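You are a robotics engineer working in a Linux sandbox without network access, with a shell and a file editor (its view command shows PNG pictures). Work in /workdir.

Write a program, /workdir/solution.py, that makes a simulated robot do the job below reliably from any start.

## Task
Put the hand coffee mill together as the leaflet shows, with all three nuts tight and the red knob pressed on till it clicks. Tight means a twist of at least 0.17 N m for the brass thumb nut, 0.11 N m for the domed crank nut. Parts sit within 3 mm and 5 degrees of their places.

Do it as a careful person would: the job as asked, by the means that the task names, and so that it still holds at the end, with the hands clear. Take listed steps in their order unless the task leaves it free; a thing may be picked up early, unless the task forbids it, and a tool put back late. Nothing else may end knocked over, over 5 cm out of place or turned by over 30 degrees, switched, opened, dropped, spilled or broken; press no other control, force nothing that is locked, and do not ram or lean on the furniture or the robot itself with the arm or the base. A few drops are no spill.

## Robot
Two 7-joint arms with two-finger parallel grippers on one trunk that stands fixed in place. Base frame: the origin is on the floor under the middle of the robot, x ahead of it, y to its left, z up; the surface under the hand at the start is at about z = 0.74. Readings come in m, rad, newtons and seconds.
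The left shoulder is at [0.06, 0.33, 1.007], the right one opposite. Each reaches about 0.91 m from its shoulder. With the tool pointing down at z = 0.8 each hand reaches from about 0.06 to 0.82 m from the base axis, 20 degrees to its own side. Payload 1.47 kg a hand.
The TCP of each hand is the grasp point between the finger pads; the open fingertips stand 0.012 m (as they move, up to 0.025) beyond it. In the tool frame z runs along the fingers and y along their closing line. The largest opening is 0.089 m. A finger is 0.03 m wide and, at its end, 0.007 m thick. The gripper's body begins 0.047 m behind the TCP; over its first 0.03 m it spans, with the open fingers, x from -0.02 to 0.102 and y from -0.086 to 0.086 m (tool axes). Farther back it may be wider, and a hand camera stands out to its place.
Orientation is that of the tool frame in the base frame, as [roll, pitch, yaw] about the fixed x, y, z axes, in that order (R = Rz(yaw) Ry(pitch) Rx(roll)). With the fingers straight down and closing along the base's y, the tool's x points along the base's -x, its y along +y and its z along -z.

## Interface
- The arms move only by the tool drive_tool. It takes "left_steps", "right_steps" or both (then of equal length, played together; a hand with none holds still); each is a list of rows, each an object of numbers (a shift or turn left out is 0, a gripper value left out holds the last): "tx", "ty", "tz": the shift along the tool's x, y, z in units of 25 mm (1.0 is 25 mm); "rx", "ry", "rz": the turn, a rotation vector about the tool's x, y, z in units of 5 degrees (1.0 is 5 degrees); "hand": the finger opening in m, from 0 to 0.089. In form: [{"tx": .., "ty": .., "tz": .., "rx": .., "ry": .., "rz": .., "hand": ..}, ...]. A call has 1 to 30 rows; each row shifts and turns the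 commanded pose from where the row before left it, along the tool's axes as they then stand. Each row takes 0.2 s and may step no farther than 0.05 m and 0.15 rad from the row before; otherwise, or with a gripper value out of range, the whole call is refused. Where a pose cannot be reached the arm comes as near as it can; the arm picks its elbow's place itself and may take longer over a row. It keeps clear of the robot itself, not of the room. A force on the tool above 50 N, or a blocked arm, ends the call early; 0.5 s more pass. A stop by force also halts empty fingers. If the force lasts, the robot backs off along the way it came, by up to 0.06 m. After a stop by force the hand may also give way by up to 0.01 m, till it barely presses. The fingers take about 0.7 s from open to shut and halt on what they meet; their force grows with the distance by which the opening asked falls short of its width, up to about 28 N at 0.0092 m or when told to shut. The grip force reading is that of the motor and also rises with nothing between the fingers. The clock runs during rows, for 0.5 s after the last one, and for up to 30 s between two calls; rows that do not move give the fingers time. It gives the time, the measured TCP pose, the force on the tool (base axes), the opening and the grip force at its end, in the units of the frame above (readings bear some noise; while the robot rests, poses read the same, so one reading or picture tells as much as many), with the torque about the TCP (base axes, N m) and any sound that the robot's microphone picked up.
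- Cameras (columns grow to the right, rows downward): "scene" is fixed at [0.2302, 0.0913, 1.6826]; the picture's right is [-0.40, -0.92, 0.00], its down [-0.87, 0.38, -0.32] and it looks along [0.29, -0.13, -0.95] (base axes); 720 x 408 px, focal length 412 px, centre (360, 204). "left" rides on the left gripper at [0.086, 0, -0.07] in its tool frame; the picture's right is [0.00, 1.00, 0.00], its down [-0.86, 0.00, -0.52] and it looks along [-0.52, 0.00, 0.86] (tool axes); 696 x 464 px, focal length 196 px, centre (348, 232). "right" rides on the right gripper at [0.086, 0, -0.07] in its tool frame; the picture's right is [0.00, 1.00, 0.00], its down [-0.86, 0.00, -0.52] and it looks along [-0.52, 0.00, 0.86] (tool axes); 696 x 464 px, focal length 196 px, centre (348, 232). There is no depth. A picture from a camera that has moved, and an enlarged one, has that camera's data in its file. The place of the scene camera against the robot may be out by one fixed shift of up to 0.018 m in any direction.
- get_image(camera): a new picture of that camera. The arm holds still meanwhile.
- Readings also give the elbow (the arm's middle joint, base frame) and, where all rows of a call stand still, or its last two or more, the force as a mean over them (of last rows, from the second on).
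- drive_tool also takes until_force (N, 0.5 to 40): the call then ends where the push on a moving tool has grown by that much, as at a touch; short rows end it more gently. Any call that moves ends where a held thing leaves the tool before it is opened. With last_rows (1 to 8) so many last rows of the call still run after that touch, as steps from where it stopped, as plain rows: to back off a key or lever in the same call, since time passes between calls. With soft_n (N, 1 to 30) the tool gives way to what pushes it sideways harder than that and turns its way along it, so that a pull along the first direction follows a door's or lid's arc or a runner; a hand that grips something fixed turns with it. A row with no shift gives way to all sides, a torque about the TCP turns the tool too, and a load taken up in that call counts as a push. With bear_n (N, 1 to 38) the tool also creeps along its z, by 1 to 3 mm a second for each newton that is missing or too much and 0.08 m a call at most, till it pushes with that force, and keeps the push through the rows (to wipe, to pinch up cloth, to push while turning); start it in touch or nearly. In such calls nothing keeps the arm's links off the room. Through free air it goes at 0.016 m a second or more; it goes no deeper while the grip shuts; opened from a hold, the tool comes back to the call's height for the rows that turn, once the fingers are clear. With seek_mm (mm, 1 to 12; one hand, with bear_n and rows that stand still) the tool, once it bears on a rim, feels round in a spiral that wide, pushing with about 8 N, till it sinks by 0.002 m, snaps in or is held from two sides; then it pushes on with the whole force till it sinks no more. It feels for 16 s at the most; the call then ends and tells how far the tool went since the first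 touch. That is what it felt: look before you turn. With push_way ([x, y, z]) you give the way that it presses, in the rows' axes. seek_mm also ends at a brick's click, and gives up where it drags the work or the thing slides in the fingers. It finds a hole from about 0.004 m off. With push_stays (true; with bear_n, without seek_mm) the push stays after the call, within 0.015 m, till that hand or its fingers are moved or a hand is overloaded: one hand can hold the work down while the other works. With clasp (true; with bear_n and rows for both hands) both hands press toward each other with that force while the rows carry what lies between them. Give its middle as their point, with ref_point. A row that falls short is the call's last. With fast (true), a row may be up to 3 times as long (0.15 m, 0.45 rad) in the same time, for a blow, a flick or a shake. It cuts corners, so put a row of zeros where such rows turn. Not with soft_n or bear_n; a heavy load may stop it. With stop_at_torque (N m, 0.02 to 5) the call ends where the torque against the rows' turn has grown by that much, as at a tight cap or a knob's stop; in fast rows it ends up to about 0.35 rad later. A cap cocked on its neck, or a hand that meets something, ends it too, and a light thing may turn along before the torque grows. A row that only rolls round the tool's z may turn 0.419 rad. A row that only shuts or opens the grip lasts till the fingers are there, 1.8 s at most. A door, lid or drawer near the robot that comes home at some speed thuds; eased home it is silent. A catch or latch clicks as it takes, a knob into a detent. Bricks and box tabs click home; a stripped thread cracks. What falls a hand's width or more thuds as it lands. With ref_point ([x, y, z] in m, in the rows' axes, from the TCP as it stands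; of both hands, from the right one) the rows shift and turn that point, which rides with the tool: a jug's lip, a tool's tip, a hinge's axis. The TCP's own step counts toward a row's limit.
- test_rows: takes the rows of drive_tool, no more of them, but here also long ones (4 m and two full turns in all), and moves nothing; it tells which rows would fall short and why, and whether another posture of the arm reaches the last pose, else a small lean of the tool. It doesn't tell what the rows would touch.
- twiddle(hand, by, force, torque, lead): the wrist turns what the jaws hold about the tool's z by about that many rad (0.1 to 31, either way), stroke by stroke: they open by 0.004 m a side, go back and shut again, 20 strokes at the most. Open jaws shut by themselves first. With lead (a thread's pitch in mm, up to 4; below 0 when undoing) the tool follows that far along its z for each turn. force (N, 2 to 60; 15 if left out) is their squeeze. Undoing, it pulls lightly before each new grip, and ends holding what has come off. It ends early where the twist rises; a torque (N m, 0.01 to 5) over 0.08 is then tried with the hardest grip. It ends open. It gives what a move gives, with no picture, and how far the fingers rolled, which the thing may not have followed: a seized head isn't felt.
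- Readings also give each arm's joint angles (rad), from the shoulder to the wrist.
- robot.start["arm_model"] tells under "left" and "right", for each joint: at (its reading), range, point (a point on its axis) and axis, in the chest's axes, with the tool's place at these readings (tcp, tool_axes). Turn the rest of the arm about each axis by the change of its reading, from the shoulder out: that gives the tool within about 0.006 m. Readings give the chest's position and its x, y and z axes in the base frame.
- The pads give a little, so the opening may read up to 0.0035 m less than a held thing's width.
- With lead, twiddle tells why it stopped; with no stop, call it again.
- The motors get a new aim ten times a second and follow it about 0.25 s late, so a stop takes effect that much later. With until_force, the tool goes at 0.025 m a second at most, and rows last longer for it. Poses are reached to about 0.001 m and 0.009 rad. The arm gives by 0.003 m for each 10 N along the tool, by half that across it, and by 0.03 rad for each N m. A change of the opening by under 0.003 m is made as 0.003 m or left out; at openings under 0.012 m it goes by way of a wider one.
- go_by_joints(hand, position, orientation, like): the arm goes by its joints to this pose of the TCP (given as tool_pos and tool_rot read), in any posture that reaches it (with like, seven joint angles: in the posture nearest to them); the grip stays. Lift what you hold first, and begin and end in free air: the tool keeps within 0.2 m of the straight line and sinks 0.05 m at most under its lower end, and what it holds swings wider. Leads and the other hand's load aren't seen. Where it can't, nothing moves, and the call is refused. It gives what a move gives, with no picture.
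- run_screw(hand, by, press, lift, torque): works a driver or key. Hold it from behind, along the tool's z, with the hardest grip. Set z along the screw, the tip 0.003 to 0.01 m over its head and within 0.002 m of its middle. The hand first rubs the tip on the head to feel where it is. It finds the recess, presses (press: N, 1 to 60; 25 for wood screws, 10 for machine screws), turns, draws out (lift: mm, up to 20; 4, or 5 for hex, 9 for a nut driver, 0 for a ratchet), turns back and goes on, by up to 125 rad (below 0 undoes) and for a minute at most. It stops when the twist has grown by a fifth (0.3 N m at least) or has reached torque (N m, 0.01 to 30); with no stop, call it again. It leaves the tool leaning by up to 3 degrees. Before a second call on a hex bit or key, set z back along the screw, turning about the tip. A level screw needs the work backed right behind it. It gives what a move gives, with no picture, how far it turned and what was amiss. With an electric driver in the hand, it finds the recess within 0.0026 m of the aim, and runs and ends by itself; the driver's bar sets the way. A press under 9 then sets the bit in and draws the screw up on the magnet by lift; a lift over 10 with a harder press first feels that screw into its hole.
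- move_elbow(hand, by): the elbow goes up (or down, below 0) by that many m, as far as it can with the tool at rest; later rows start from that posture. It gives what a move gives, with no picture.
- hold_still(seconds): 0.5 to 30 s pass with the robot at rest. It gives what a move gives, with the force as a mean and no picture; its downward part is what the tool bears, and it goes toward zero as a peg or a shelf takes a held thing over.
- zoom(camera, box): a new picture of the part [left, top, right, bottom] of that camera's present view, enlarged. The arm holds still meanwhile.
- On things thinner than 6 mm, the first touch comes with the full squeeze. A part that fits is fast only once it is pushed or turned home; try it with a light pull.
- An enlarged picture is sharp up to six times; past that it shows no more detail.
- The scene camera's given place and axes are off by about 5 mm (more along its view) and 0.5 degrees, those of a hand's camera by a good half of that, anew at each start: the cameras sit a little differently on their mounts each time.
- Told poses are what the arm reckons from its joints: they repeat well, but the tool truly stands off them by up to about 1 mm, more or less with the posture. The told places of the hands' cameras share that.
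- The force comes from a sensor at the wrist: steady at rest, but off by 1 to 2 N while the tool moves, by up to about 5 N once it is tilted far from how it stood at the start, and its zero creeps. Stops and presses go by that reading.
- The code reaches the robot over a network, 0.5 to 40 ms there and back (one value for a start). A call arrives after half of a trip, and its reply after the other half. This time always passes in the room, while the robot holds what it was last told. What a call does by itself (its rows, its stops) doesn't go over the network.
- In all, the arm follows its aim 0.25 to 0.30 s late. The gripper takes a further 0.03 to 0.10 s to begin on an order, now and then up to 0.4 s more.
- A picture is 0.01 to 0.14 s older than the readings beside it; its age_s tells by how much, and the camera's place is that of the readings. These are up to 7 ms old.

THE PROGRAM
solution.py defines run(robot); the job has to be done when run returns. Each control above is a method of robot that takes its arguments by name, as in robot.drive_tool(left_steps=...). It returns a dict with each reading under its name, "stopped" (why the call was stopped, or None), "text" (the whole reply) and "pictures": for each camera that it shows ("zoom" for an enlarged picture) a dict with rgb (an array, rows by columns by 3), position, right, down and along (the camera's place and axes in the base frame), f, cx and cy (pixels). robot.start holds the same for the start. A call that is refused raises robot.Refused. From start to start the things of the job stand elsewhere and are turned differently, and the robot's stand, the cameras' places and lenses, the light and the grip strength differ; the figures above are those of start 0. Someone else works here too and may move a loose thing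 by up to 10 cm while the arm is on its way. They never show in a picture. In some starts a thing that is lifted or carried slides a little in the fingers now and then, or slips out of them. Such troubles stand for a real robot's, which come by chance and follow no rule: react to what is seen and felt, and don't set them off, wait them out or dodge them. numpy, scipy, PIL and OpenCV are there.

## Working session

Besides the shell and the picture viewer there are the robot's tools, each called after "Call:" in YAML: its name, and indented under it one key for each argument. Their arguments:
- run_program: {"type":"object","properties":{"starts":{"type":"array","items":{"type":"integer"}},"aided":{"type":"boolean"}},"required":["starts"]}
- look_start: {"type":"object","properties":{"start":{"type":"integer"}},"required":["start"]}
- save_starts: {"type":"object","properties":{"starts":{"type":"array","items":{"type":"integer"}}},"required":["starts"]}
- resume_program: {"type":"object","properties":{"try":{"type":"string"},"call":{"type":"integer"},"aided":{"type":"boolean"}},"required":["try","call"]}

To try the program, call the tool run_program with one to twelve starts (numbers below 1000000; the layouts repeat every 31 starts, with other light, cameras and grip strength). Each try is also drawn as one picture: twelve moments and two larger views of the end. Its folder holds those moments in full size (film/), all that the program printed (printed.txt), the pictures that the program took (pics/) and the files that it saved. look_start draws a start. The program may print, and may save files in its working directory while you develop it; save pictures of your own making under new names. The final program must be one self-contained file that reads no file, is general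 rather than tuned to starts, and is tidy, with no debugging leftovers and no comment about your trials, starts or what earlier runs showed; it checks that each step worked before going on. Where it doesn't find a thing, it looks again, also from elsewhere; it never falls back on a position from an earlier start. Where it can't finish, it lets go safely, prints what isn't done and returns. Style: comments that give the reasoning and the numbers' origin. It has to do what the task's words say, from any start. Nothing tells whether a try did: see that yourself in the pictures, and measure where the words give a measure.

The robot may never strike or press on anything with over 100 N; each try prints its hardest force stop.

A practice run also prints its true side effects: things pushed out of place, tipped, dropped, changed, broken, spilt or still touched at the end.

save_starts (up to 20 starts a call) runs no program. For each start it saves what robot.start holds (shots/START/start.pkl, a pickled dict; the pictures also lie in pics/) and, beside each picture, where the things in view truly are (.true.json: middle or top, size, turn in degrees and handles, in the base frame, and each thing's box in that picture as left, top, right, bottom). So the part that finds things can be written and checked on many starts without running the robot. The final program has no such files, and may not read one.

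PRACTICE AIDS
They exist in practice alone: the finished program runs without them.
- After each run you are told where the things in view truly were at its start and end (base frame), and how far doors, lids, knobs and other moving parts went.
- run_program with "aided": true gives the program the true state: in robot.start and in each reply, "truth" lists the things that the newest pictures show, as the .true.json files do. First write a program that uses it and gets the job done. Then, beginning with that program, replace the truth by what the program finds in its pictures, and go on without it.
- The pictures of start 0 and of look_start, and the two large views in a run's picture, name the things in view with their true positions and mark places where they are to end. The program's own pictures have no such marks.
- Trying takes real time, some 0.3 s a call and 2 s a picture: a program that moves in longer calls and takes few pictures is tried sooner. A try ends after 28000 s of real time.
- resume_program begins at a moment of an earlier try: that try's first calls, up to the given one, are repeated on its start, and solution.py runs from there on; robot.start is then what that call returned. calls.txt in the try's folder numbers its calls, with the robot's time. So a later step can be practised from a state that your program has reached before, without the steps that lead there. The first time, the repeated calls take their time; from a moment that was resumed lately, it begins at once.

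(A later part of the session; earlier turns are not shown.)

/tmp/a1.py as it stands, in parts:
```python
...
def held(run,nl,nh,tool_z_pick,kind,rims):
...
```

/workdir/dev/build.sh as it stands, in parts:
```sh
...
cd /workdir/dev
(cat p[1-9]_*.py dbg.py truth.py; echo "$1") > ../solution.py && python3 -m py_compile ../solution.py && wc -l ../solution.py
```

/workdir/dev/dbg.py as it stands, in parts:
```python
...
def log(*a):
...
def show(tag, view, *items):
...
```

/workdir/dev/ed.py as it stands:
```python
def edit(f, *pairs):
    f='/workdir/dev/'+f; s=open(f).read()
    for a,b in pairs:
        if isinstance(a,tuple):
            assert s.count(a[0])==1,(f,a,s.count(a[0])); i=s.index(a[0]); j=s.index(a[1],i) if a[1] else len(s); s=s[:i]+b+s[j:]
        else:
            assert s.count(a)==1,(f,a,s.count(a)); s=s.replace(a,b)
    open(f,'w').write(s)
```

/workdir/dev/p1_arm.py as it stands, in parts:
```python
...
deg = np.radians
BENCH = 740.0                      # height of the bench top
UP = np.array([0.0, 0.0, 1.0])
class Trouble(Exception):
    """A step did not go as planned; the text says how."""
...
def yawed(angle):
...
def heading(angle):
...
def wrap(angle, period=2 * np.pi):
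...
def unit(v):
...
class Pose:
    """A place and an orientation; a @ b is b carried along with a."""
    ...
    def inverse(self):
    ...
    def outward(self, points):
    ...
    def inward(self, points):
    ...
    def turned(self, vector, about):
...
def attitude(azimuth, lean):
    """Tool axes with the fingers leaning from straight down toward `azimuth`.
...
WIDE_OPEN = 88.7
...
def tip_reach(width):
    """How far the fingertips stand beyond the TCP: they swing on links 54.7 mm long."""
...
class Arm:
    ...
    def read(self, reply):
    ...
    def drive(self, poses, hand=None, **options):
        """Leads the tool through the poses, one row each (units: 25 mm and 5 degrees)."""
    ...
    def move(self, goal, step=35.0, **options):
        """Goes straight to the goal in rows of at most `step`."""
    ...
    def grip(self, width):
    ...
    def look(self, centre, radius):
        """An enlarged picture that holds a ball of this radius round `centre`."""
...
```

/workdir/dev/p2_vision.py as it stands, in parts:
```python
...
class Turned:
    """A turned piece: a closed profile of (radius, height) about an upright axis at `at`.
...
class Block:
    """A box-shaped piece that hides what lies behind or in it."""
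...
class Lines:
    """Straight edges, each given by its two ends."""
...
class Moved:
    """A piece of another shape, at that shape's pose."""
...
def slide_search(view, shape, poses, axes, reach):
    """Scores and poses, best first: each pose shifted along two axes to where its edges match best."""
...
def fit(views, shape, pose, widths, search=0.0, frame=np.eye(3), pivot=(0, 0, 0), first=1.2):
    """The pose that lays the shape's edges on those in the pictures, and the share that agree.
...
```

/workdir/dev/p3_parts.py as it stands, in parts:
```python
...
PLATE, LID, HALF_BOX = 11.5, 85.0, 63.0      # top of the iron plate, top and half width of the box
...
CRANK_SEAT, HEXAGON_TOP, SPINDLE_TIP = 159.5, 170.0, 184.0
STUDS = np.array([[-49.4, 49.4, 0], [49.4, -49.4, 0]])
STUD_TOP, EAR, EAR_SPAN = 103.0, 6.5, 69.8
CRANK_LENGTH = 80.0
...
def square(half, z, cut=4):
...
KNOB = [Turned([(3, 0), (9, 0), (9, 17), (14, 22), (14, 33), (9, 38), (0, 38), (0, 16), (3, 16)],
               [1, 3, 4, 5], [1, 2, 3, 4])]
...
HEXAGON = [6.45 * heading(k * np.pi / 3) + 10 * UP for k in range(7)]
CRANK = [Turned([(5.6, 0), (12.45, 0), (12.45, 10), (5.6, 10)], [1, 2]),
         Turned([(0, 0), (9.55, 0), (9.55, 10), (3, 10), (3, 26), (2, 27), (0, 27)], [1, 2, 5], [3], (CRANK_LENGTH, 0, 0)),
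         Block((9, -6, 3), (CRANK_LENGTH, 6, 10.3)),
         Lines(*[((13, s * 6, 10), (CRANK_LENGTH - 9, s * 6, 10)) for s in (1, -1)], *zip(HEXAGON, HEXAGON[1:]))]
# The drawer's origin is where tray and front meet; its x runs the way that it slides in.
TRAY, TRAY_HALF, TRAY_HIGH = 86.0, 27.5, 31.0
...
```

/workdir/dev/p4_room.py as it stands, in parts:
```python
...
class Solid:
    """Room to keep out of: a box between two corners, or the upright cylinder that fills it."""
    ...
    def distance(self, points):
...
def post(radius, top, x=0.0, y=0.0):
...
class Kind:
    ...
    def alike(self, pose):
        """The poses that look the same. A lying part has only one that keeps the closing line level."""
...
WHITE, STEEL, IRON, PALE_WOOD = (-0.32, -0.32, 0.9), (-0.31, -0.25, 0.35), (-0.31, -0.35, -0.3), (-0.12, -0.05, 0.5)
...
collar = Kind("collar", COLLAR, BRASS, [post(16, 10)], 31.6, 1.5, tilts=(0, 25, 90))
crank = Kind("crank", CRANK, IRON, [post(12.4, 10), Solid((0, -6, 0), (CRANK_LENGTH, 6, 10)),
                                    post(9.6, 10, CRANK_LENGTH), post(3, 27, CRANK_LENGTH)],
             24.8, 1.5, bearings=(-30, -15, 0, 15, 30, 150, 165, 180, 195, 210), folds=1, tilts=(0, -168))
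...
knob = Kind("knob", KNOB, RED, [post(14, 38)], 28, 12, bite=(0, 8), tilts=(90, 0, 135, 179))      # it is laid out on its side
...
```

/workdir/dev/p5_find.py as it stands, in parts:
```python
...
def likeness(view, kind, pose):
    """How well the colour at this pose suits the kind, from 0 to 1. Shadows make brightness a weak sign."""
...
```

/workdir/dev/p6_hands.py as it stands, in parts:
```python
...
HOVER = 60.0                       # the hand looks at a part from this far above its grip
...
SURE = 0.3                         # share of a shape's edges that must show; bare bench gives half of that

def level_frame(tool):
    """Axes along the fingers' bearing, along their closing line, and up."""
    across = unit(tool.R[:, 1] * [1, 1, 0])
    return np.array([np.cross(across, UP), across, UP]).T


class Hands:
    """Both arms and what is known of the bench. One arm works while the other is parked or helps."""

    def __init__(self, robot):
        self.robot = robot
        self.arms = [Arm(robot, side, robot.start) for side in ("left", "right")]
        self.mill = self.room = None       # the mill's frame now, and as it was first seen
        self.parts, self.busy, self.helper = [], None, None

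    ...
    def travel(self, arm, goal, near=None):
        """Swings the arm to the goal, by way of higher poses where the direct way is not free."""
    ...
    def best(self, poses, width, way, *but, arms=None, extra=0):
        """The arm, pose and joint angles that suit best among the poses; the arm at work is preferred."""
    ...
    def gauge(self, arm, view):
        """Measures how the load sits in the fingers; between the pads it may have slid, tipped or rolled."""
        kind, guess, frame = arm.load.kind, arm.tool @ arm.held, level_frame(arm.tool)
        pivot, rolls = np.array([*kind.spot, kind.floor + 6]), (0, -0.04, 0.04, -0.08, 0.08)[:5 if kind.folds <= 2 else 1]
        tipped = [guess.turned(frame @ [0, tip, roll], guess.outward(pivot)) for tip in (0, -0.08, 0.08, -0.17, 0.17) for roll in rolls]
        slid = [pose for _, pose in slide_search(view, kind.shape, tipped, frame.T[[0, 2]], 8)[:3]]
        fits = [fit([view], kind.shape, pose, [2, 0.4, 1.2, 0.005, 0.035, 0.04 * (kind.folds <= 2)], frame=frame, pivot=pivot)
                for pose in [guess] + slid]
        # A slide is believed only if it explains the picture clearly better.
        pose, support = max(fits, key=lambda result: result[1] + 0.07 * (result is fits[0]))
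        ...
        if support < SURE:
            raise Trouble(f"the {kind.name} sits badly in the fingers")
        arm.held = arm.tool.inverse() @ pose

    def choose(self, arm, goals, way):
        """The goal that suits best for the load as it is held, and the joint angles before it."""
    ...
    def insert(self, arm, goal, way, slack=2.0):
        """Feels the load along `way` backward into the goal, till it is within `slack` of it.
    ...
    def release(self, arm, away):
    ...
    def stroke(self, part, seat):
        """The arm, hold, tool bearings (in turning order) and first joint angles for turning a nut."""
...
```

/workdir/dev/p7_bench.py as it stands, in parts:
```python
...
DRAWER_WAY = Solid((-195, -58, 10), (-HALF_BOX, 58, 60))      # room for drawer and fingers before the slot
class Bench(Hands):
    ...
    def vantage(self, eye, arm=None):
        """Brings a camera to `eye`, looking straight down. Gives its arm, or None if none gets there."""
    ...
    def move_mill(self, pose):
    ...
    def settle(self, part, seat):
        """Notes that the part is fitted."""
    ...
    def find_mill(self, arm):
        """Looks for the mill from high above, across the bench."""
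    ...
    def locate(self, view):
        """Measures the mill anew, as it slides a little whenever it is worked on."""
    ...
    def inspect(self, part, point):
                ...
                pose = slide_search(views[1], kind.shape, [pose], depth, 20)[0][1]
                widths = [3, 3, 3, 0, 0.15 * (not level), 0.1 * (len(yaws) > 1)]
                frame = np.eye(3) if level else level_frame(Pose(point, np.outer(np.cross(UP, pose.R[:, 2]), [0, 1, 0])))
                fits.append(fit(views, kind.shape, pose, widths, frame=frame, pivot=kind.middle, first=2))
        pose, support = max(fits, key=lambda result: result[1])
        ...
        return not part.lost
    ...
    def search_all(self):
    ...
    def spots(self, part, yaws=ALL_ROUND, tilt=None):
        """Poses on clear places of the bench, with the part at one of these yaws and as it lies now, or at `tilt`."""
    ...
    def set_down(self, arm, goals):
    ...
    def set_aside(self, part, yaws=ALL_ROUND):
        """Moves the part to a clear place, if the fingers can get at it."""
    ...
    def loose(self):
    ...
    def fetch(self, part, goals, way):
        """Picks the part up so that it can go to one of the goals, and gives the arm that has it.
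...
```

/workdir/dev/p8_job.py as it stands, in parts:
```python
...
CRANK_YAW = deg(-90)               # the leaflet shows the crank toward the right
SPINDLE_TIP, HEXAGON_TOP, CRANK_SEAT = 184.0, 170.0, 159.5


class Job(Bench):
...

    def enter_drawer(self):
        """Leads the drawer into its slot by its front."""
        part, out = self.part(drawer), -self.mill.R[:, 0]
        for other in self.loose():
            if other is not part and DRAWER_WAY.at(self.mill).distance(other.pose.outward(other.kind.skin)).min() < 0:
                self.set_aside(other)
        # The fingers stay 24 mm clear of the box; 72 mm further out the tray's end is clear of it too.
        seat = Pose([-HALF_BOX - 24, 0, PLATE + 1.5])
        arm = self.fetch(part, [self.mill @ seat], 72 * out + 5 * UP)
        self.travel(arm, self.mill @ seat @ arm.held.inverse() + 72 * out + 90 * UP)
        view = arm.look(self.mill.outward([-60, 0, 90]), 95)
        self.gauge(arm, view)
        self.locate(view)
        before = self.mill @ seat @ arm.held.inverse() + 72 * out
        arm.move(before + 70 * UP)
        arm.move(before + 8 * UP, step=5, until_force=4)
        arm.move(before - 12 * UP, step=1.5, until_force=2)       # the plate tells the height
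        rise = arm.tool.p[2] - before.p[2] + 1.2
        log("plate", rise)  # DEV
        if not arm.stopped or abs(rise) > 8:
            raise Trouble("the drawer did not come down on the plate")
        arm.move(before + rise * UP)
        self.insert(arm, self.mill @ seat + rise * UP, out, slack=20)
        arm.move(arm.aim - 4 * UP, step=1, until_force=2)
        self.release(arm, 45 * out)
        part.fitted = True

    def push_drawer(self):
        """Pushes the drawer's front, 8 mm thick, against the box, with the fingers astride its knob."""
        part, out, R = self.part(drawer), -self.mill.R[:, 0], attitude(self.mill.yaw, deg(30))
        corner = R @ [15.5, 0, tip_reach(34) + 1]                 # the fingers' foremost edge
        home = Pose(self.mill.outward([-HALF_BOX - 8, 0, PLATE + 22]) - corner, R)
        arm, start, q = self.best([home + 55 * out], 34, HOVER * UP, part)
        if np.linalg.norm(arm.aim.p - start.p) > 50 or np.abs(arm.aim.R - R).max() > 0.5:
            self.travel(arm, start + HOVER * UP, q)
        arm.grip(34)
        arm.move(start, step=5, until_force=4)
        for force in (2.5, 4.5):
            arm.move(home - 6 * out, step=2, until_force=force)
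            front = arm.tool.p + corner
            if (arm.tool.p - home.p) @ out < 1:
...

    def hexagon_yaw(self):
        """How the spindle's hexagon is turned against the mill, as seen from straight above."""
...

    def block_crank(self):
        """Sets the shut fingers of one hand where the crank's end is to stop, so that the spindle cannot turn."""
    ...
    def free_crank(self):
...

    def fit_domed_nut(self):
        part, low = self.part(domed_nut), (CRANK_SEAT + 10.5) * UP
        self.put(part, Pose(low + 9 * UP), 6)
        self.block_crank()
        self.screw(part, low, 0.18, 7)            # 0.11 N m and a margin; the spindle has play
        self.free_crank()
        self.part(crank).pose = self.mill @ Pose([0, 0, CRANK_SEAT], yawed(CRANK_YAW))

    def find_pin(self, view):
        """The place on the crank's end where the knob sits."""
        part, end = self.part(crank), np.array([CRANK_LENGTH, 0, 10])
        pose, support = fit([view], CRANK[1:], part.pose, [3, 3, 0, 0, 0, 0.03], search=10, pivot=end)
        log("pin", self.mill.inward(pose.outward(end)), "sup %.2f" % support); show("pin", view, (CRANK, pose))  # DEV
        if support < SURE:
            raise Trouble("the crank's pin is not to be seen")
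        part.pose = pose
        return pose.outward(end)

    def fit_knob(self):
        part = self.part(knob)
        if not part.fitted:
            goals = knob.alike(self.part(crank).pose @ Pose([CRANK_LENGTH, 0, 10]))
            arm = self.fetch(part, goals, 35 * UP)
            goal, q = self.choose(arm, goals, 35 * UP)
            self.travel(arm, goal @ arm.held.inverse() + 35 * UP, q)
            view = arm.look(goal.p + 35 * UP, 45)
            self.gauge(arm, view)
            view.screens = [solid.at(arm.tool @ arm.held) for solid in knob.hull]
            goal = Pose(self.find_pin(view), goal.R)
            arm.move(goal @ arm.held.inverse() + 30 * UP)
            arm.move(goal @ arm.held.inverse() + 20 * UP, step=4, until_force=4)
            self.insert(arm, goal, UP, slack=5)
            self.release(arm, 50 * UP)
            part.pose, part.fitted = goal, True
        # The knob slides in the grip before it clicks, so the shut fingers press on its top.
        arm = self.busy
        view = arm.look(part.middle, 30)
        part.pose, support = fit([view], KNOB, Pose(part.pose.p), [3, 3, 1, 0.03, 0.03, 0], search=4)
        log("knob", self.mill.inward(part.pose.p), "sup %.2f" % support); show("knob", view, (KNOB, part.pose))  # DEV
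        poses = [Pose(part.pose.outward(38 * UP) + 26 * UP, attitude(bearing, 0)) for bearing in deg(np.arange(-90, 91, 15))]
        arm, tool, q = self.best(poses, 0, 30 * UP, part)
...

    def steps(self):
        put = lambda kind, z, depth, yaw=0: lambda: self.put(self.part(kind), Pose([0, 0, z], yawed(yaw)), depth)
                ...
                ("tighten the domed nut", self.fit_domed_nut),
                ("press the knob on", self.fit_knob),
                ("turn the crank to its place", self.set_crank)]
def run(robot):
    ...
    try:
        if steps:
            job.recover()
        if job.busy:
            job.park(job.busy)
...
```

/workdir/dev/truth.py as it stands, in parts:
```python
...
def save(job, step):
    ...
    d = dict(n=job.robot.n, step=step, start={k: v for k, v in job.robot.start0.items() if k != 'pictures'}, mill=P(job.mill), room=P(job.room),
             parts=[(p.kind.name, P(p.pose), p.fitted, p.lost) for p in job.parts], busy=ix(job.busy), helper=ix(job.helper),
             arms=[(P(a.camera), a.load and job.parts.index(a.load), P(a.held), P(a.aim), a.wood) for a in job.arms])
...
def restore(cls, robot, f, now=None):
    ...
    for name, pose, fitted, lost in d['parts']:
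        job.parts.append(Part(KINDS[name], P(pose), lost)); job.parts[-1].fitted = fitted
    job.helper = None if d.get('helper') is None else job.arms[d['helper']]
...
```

```bash
cd /workdir/dev; python3 - <<'EOF'
from ed import edit
edit('p6_hands.py', (('def level_frame', 'class Hands'), '''def level_frame(across):
    """Level axes square to and along `across`, and up."""
    across = unit(across * [1, 1, 0])
    return np.array([np.cross(across, UP), across, UP]).T


'''), ("level_frame(arm.tool)", "level_frame(arm.tool.R[:, 1])"))
edit('p7_bench.py', (("                widths = [3, 3, 3, 0, 0.15", "                fits.append"), '''                cocked = 0.05 * (stance.tilt < 0.1)                # an upright part may rest on a rim
                widths = [3, 3, 3, cocked, cocked if level else 0.15, 0.1 * (len(yaws) > 1)]
                frame = np.eye(3) if level else level_frame(np.cross(UP, pose.R[:, 2]))
'''))
edit('p8_job.py',
 ("SPINDLE_TIP, HEXAGON_TOP, CRANK_SEAT = 184.0, 170.0, 159.5\n", "PIN = np.array([CRANK_LENGTH, 0, 10])      # where the knob sits on the crank\n"),
 (('    def enter_drawer', '    def hexagon_yaw'), '''    def enter_drawer(self):
        """Leads the drawer into its slot by its front."""
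        part, out = self.part(drawer), -self.mill.R[:, 0]
        x, y, z = self.mill.inward(part.pose.outward([TRAY, 0, 0]))
        if x > -HALF_BOX and abs(y) < 6 and abs(z - PLATE) < 6 and not part.lying:      # it was let go in the slot
            return
        for other in self.loose():
            if other is not part and DRAWER_WAY.at(self.mill).distance(other.pose.outward(other.kind.skin)).min() < 0:
                self.set_aside(other)
        # The fingers stay 24 mm clear of the box; 72 mm further out the tray's end is clear of it too.
        seat = Pose([-HALF_BOX - 24, 0, PLATE + 1.5])
        arm = self.fetch(part, [self.mill @ seat], 72 * out + 5 * UP)
        self.travel(arm, self.mill @ seat @ arm.held.inverse() + 72 * out + 90 * UP)
        view = arm.look(self.mill.outward([-60, 0, 90]), 95)
        self.gauge(arm, view)
        self.locate(view)
        before = self.mill @ seat @ arm.held.inverse() + 72 * out
        arm.move(before + 70 * UP)
        arm.move(before + 8 * UP, step=5, until_force=4)
        arm.move(before - 12 * UP, step=1.5, until_force=2)       # the plate tells the height
        rise = arm.tool.p[2] - before.p[2] + 1.2
        log("plate", rise)  # DEV
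        if not arm.stopped or abs(rise) > 8:
            raise Trouble("the drawer did not come down on the plate")
        arm.move(before + rise * UP)
        self.insert(arm, self.mill @ seat + rise * UP, 72 * out, slack=20)
        arm.move(arm.aim - 4 * UP, step=1, until_force=2)
        self.release(arm, 45 * out)

    def push_drawer(self):
        """Pushes the drawer's front, 8 mm thick, against the box, with the fingers astride its knob."""
        part, out, R = self.part(drawer), -self.mill.R[:, 0], attitude(self.mill.yaw, deg(30))
        corner = R @ [15.5, 0, tip_reach(34) + 1]                 # the fingers' foremost edge
        home = Pose(self.mill.outward([-HALF_BOX - 8, 0, PLATE + 22]) - corner, R)
        gap = -HALF_BOX - self.mill.inward(part.pose.p)[0]
        arm, start, q = self.best([home + (gap + 32) * out], 34, HOVER * UP, part)
        if np.linalg.norm(arm.aim.p - start.p) > 50 or np.abs(arm.aim.R - R).max() > 0.5:
            self.travel(arm, start + HOVER * UP, q)
        arm.grip(34)
        arm.move(start, step=5, until_force=4)
        for force in (2.5, 4.5):
            arm.move(home - 6 * out, step=2, until_force=force)
            front = arm.tool.p + corner
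            if (arm.tool.p - home.p) @ out < 1:
                break
        arm.move(arm.aim + 20 * out)
        arm.move(arm.aim + 90 * UP)
        self.locate(arm.look(self.mill.outward([-20, 0, 70]), 85))
        gap = -HALF_BOX - 8 - self.mill.inward(front)[0]
        log("drawer", self.mill.inward(front))  # DEV
        if gap > 1.5:
            part.pose = self.mill @ Pose([-HALF_BOX - gap, 0, PLATE])
            raise Trouble("the drawer is not home")
        self.settle(part, Pose([-HALF_BOX, 0, PLATE]))

    def sits(self, part, seat):
        """Whether the part is known to be on this seat; one that slips may drop right onto it."""
        gap, folds = (self.mill @ seat).inverse() @ part.pose, part.kind.folds
        if not part.lost and np.linalg.norm(gap.p) < 2.8 and gap.tilt < deg(5) and abs(wrap(gap.yaw, 2 * np.pi / folds)) < deg(8):
            self.settle(part, self.mill.inverse() @ part.pose if folds == 1 else seat)
        return bool(part.seat)

    def put(self, part, seat, depth):
        """Lowers a part onto its seat (in the mill's frame); it meets the mill `depth` above that."""
        if part.seat or self.sits(part, seat):
            return
        kind, rise = part.kind, depth + 9
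        arm = self.fetch(part, kind.alike(self.mill @ seat), rise * UP)
        goal, q = self.choose(arm, kind.alike(self.mill @ seat), rise * UP)
        seat, tool = self.mill.inverse() @ goal, goal @ arm.held.inverse()
        # From a little way back, one picture shows both part and seat, so the camera's errors cancel.
        back = level_frame(tool.R[:, 1])[:, 0] * -(kind.width / 2 + 25)
        self.travel(arm, tool + (rise + 8) * UP - back, q)
        view = arm.look((arm.tool @ arm.held).p + back / 2, 55)
        self.gauge(arm, view)
        view.screens = [solid.at(arm.tool @ arm.held) for solid in kind.hull]
        self.locate(view)
        goal = self.mill @ seat
        arm.move(goal @ arm.held.inverse() + rise * UP)
        try:
            arm.move(goal @ arm.held.inverse() + (depth + 3) * UP, step=4, until_force=5)
            self.insert(arm, goal, rise * UP)
        finally:
            if part.lost:                  # it slipped right above its seat, so the search begins there
                part.pose = goal
        self.release(arm, (rise + 10) * UP)
        view = arm.look(goal.outward(kind.middle), kind.radius + 20)
        pose, support = fit([view], kind.shape, goal, [2, 2, 2, 0, 0, 0.02])
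        log("after", kind.name, pose.p - goal.p, "sup %.2f" % support); show("after", view, (kind.shape, pose))  # DEV
        if support < SURE:
            part.pose, part.lost = goal, True
            raise Trouble(f"the {kind.name} is not on its seat")
        self.settle(part, seat)

    def screw(self, part, low, torque, rub):
        """Turns a nut down until its underside is at `low` (mill's frame) and it bears the torque.

        Beside the hopper the wrist can turn only part of a circle. So between gripped strokes, which
        feel for the torque, the open fingers spin the nut: each in turn rubs along its side,
        with the hand shifted by `rub`.
        """
        kind, seat, seen = part.kind, self.mill.outward(low) + 2 * UP, [part.pose]
        arm, hold, bearings, q = self.stroke(part, seat)
        at = lambda bearing: Pose(seat, yawed(bearing)) @ hold

        def centre(search):
            """Follows the nut, as the mill creeps under the strokes."""
            view = arm.look(seen[-1].outward(kind.middle), 25)
            pose, support = fit([view], kind.shape, seen[-1], [2, 2, 2, 0, 0, 0], search=search)
            log("nut", self.mill.inward(pose.p), "sup %.2f" % support); show("nut", view, (kind.shape, pose))  # DEV
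            if support > SURE:
                seen.append(pose)
                seat[:2] = pose.p[:2]

        self.travel(arm, at(bearings[0]) + 25 * UP, q)
        arm.grip(kind.opening)
        centre(4)
        arm.move(at(bearings[0]), step=4, until_force=5)
        ahead, aside = heading(bearings[0]), heading(bearings[0] + np.pi / 2)
        cycle = [(3, 1), (-5, 1), (-13, 1), (-13, 0), (-13, -1), (-5, -1), (3, -1), (11, -1), (11, 0), (11, 1)]
        stops = 0
        for _ in range(30):
            arm.drive([at(bearing) for bearing in bearings], hand=0, stop_at_torque=torque)
            stops = stops + 1 if "torque grew" in (arm.stopped or "") else 0
            reached = np.argmin([np.linalg.norm(at(bearing).R - arm.aim.R) for bearing in bearings])
            arm.grip(30)
            arm.drive([at(bearing) for bearing in bearings[reached::-1]])
            if stops == 3:                 # the first stop may come from a knock
                break
            centre(0)
            if not stops:
                arm.drive([at(bearings[0]) + 11 * ahead + rub * k * aside for k in (0, 1)])
                arm.drive([at(bearings[0]) + a * ahead + rub * k * aside for a, k in cycle * 3])
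                arm.drive([at(bearings[0]) + a * ahead for a in (11, 0)])
        arm.grip(kind.opening)
        arm.move(arm.aim + 40 * UP, step=10)
        # A camera overhead tells a height to about 3 mm; a nut that jams at once stays 6 to 9 mm up.
        if stops < 3 or min(pose.p[2] for pose in seen) > BENCH + low[2] + 4.5:
            raise Trouble(f"the {kind.name} does not get tight")
        self.settle(part, Pose(low))
        self.move_mill(self.mill + (seat - part.pose.p) * [1, 1, 0])

    def fit_thumb_nut(self, number):
        # The nut rests on the stud's thread 6 mm above the hopper's ear.
        part, low = self.part(thumb_nut, number), STUDS[number] + (LID + EAR - 1) * UP
        self.put(part, Pose(low + 6 * UP), 7)
        self.screw(part, low, 0.24, 4.5)          # 0.17 N m and a margin for the sensor

'''),
 (('    def hexagon_yaw', '    def block_crank'), '''    def overlook(self, height):
        """Brings a camera above the spindle, as little above `height` as it can."""
        for extra in (0, 50, 100):
            arm = self.vantage(self.mill.outward((height + extra) * UP))
            if arm:
                return arm
        raise Trouble("no camera gets above the spindle")

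    def hexagon_yaw(self):
        """How the spindle's hexagon is turned against the mill, as seen from straight above."""
        arm, top = self.overlook(SPINDLE_TIP + 125), self.mill.outward(HEXAGON_TOP * UP)
        view, corners = arm.look(top, 15), [6 * heading(k * np.pi / 3) for k in range(7)]
        poses = [Pose(top, yawed(yaw)) for yaw in deg(np.arange(0, 60, 3))]
        scores, poses = zip(*slide_search(view, [Lines(*zip(corners, corners[1:]))], poses, np.eye(3)[:2], 4)[:-1])
        # The match has a broad peak, so its mean is taken.
        yaw = np.angle(np.exp([6j * pose.yaw for pose in poses]) @ np.square(scores - np.min(scores))) / 6
        log("hexagon", np.degrees(yaw), poses[0].p - top, np.array(scores)[::3]); show("hex", view, ([Lines(*zip(corners, corners[1:]))], Pose(poses[0].p, yawed(yaw))))  # DEV
        return yaw - self.mill.yaw

    def fit_crank(self):
        # It goes on a little short of its place; turning the domed nut takes it on to there.
        yaw = CRANK_YAW + deg(8) + (self.hexagon_yaw() - CRANK_YAW - deg(8)) % deg(60)
        self.put(self.part(crank), Pose([0, 0, CRANK_SEAT], yawed(yaw)), 25)

    def crank_yaw(self):
        """Measures the mill and which way its crank points."""
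        arm, part = self.overlook(380), self.part(crank)
        view = arm.look(self.mill.outward(150 * UP), 105)
        self.locate(view)
        shape = CRANK[1:3] + [CRANK_ARM]
        if self.part(knob).seat:
            shape = shape + [Moved(piece, Pose(PIN)) for piece in KNOB]
        poses = [self.mill @ Pose([0, 0, CRANK_SEAT], yawed(yaw)) for yaw in deg(np.arange(0, 360, 2))]
        pose, support = fit([view], shape, slide_search(view, shape, poses, np.eye(3)[:2], 2)[0][1], [1, 1, 0, 0, 0, 0.03])
        log("crank at", np.degrees(pose.yaw - self.mill.yaw), self.mill.inward(pose.p), "sup %.2f" % support); show("crank", view, (shape, pose))  # DEV
        if support < SURE:
            raise Trouble("the crank is not to be seen")
        self.settle(part, self.mill.inverse() @ pose)
        if self.part(knob).seat:
            self.settle(self.part(knob), part.seat @ Pose(PIN))
        return part.seat.yaw

'''),
 (('    def fit_domed_nut', '    def steps(self'), '''    def fit_domed_nut(self):
        part, low = self.part(domed_nut), (CRANK_SEAT + 10.5) * UP
        self.put(part, Pose(low + 9 * UP), 6)
        self.block_crank()
        self.screw(part, low, 0.18, 7)            # 0.11 N m and a margin; the spindle has play
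        self.settle(self.part(crank), Pose([0, 0, CRANK_SEAT], yawed(CRANK_YAW)))
        self.free_crank()

    def place_knob(self):
        """Sets the knob on the crank's pin, where it rests about 3 mm above its seat."""
        part, lever = self.part(knob), self.part(crank)
        self.crank_yaw()
        if not part.lost and np.linalg.norm(part.pose.p - lever.pose.outward(PIN)) < 6:      # it slipped onto the pin
            return self.settle(part, lever.seat @ Pose(PIN))
        goals = knob.alike(lever.pose @ Pose(PIN))
        arm = self.fetch(part, goals, 35 * UP)
        goal, q = self.choose(arm, goals, 35 * UP)
        self.travel(arm, goal @ arm.held.inverse() + 35 * UP, q)
        view = arm.look(goal.p + 35 * UP, 45)
        self.gauge(arm, view)
        view.screens = [solid.at(arm.tool @ arm.held) for solid in knob.hull]
        pose, support = fit([view], CRANK[1:3] + [CRANK_ARM], lever.pose, [2, 2, 0, 0, 0, 0], search=3)
        log("pin", pose.p - lever.pose.p, "sup %.2f" % support); show("pin", view, (CRANK, pose))  # DEV
        if support > SURE:                 # the fingers may hide the pin; then the look from above serves
            goal = goal + (pose.p - lever.pose.p)
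        arm.move(goal @ arm.held.inverse() + 30 * UP)
        try:
            arm.move(goal @ arm.held.inverse() + 20 * UP, step=4, until_force=4)
            self.insert(arm, goal, 35 * UP, slack=5)
        finally:
            if part.lost:
                part.pose = goal
        self.release(arm, 50 * UP)
        self.settle(part, self.mill.inverse() @ goal)

    def press_knob(self):
        """The knob slides in the grip before it clicks, so the shut fingers press on its top."""
        part = self.part(knob)
        if not part.seat:
            self.place_knob()
        poses = [Pose(part.pose.p + (38 + 26) * UP, attitude(bearing, 0)) for bearing in deg(np.arange(-90, 91, 15))]
        arm, tool, q = self.best(poses, 0, 40 * UP, part)
        self.travel(arm, tool + 40 * UP, q)
        arm.grip(WIDE_OPEN)
        view = arm.look(part.middle, 30)
        pose, support = fit([view], KNOB, Pose(part.pose.p + 3 * UP), [3, 3, 1, 0.03, 0.03, 0], search=6)
        log("knob", pose.p - part.pose.p, "sup %.2f colour %.2f" % (support, likeness(view, knob, pose))); show("knob", view, (KNOB, pose))  # DEV
        if support < SURE or likeness(view, knob, pose) < 0.1:
            part.seat, part.lost = None, True
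            raise Trouble("the knob is not on its pin")
        tool = tool + (pose.outward(38 * UP) - tool.p) * [1, 1, 0]
        arm.grip(0)
        arm.move(tool + 40 * UP)
        arm.move(tool + 8 * UP, step=5, until_force=4)
        arm.move(tool - 8 * UP, step=2, until_force=3)
        for force in (8, 12, 15, 18, 21, 24, 27, 30):             # no harder than it takes, as the mill could tip
            arm.drive([arm.aim] * 8, bear_n=force)
            clicked = "heard: snap" in arm.text
            if clicked:
                break
        arm.move(arm.aim + 40 * UP, step=4)
        if not clicked:
            raise Trouble("the knob did not click")

    def set_crank(self):
        """Turns the crank by its knob to where the leaflet shows it."""
        part = self.part(knob)
        for _ in range(4):
            turn = wrap(CRANK_YAW - self.crank_yaw())
            if abs(turn) < deg(2):
                return
            holds = [pose @ knob.hold(0, deg(30)) + 10 * UP for pose in knob.alike(part.pose)]
            arm, tool, q = self.best(holds, knob.opening, 40 * UP, part)
            self.travel(arm, tool + 40 * UP, q)
            arm.grip(knob.opening)
            arm.move(tool, step=4, until_force=4)
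            arm.grip(0)
            arm.move(tool.turned(np.clip(turn, -0.3, 0.3) * UP, self.mill.p), step=2, until_force=4)
            arm.grip(knob.opening)
            arm.move(arm.aim + 40 * UP, step=10)
        raise Trouble("the crank does not stay at its place")

    def clear_hands(self):
        """Lifts the working hand off the work, takes the helping hand away and puts down what is held."""
        arm = self.busy
        if arm:
            if not arm.load and 4 < arm.width < 80:
                arm.grip(arm.width + 6)
            if arm.tool.p[2] < BENCH + 270:
                arm.move(arm.aim + HOVER * UP, step=5, until_force=10)
        if self.helper:
            self.free_crank()
        if arm and arm.load:
            self.set_down(arm, self.spots(arm.load))

    def recover(self):
        """After a trouble, finds the mill and all lost parts anew."""
        self.clear_hands()
        if self.parts:
            self.find_mill(self.busy or self.arms[1])
            self.search_all()

'''),
 ('self.fit_knob)', 'self.press_knob)'),
 ('''        if steps:
            job.recover()
''','''        if steps:
            job.clear_hands()
'''))
edit('p3_parts.py', (("CRANK = [Turned", "# The drawer's origin"), '''CRANK_HUB = [Turned([(5.6, 0), (12.45, 0), (12.45, 10), (5.6, 10)], [1, 2]), Lines(*zip(HEXAGON, HEXAGON[1:]))]
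CRANK_ARM = [Turned([(0, 0), (9.55, 0), (9.55, 10), (3, 10), (3, 26), (2, 27), (0, 27)], [1, 2, 5], [3], (CRANK_LENGTH, 0, 0)),
             Block((9, -6, 3), (CRANK_LENGTH, 6, 10.3)),
             Lines(*[((13, s * 6, 10), (CRANK_LENGTH - 9, s * 6, 10)) for s in (1, -1)])]
'''))
edit('p4_room.py', ('"crank", CRANK, IRON, [post(12.4, 10), Solid((0, -6, 0), (CRANK_LENGTH, 6, 10)),\n                                    post', '"crank", CRANK_HUB + CRANK_ARM, IRON, [post(12.4, 10), Solid((0, -6, 0), (CRANK_LENGTH, 6, 10)),\n                                                    post'))
s=open('p8_job.py').read().replace("CRANK[1:3] + [CRANK_ARM]","CRANK_ARM").replace("(CRANK, pose)","(CRANK_ARM, pose)"); open('p8_job.py','w').write(s)
edit('truth.py', ("p.fitted, p.lost)","P(p.seat), p.lost)"), ("job.parts[-1].fitted = fitted","job.parts[-1].seat = P(fitted)"))
EOF
grep -n "fitted" p*.py | grep -v '"""' | cut -c1-140; sed -n '/def stack/,/def find_mill/p' p7_bench.py | head -8; ./build.sh
```

```text
p3_parts.py:4:# Each shape has its origin at the middle of its underside, standing as it is fitted. The mill's
p4_room.py:183:        self.seat = None           # its pose in the mill's frame, once it is fitted
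p7_bench.py:64:        fitted = [part for part in self.parts if part.seat]
p7_bench.py:65:        left_out = (ring, crank, knob) if any(part.kind is hopper for part in fitted) else ()
p7_bench.py:66:        return BOX + [Moved(piece, part.seat) for part in fitted if part.kind not in left_out for piece in part.kind.shape]
    def stack(self):
        """The shape of the mill as far as it is put together, without what is hidden or free to turn."""
        fitted = [part for part in self.parts if part.seat]
        left_out = (ring, crank, knob) if any(part.kind is hopper for part in fitted) else ()
        return BOX + [Moved(piece, part.seat) for part in fitted if part.kind not in left_out for piece in part.kind.shape]

    def move_mill(self, pose):
        self.mill = pose
1927 ../solution.py
```

```bash
cd /workdir; ls; ls dev; ls runs | tail -20; wc -l dev/p*.py; cat dev/build.sh
```

```text
__pycache__
dev
pics
runs
shots
solution.py
start0
base.py
build.sh
cal.py
cal2.py
cal3.py
cams37.pkl
camtruth.pkl
dbg.py
e1.py
e2.py
e3.py
e4.py
e5.py
ed.py
fing.pkl
fing.py
fing2.py
lay.py
lg.sh
m1.py
m2.py
m3.py
meas.py
mont.py
off.py
old
p1_arm.py
p2_vision.py
p3_parts.py
p4_room.py
p5_find.py
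p6_hands.py
p7_bench.py
p8_job.py
t1.py
t2.py
t3.py
t4.py
t5.py
t6.py
t7.py
t8.py
t9.py
truth.py
x0.py
x1.py
x2.py
x3.py
x4.py
032_start0
033_start0
034_start0
035_start0
036_start0
037_start31
037_start32
037_start33
037_start34
037_start35
037_start36
037_start37
037_start38
038_start31
039_start31
039_start32
039_start36
039_start38
039_start40
040_start40
  261 dev/p1_arm.py
  327 dev/p2_vision.py
   54 dev/p3_parts.py
  204 dev/p4_room.py
   97 dev/p5_find.py
  234 dev/p6_hands.py
  283 dev/p7_bench.py
  369 dev/p8_job.py
 1829 total
#!/bin/bash
# build.sh ['RESUME="..."; LAST=3'] : development build
cd /workdir/dev
(cat p[1-9]_*.py dbg.py truth.py; echo "$1") > ../solution.py && python3 -m py_compile ../solution.py && wc -l ../solution.py
```

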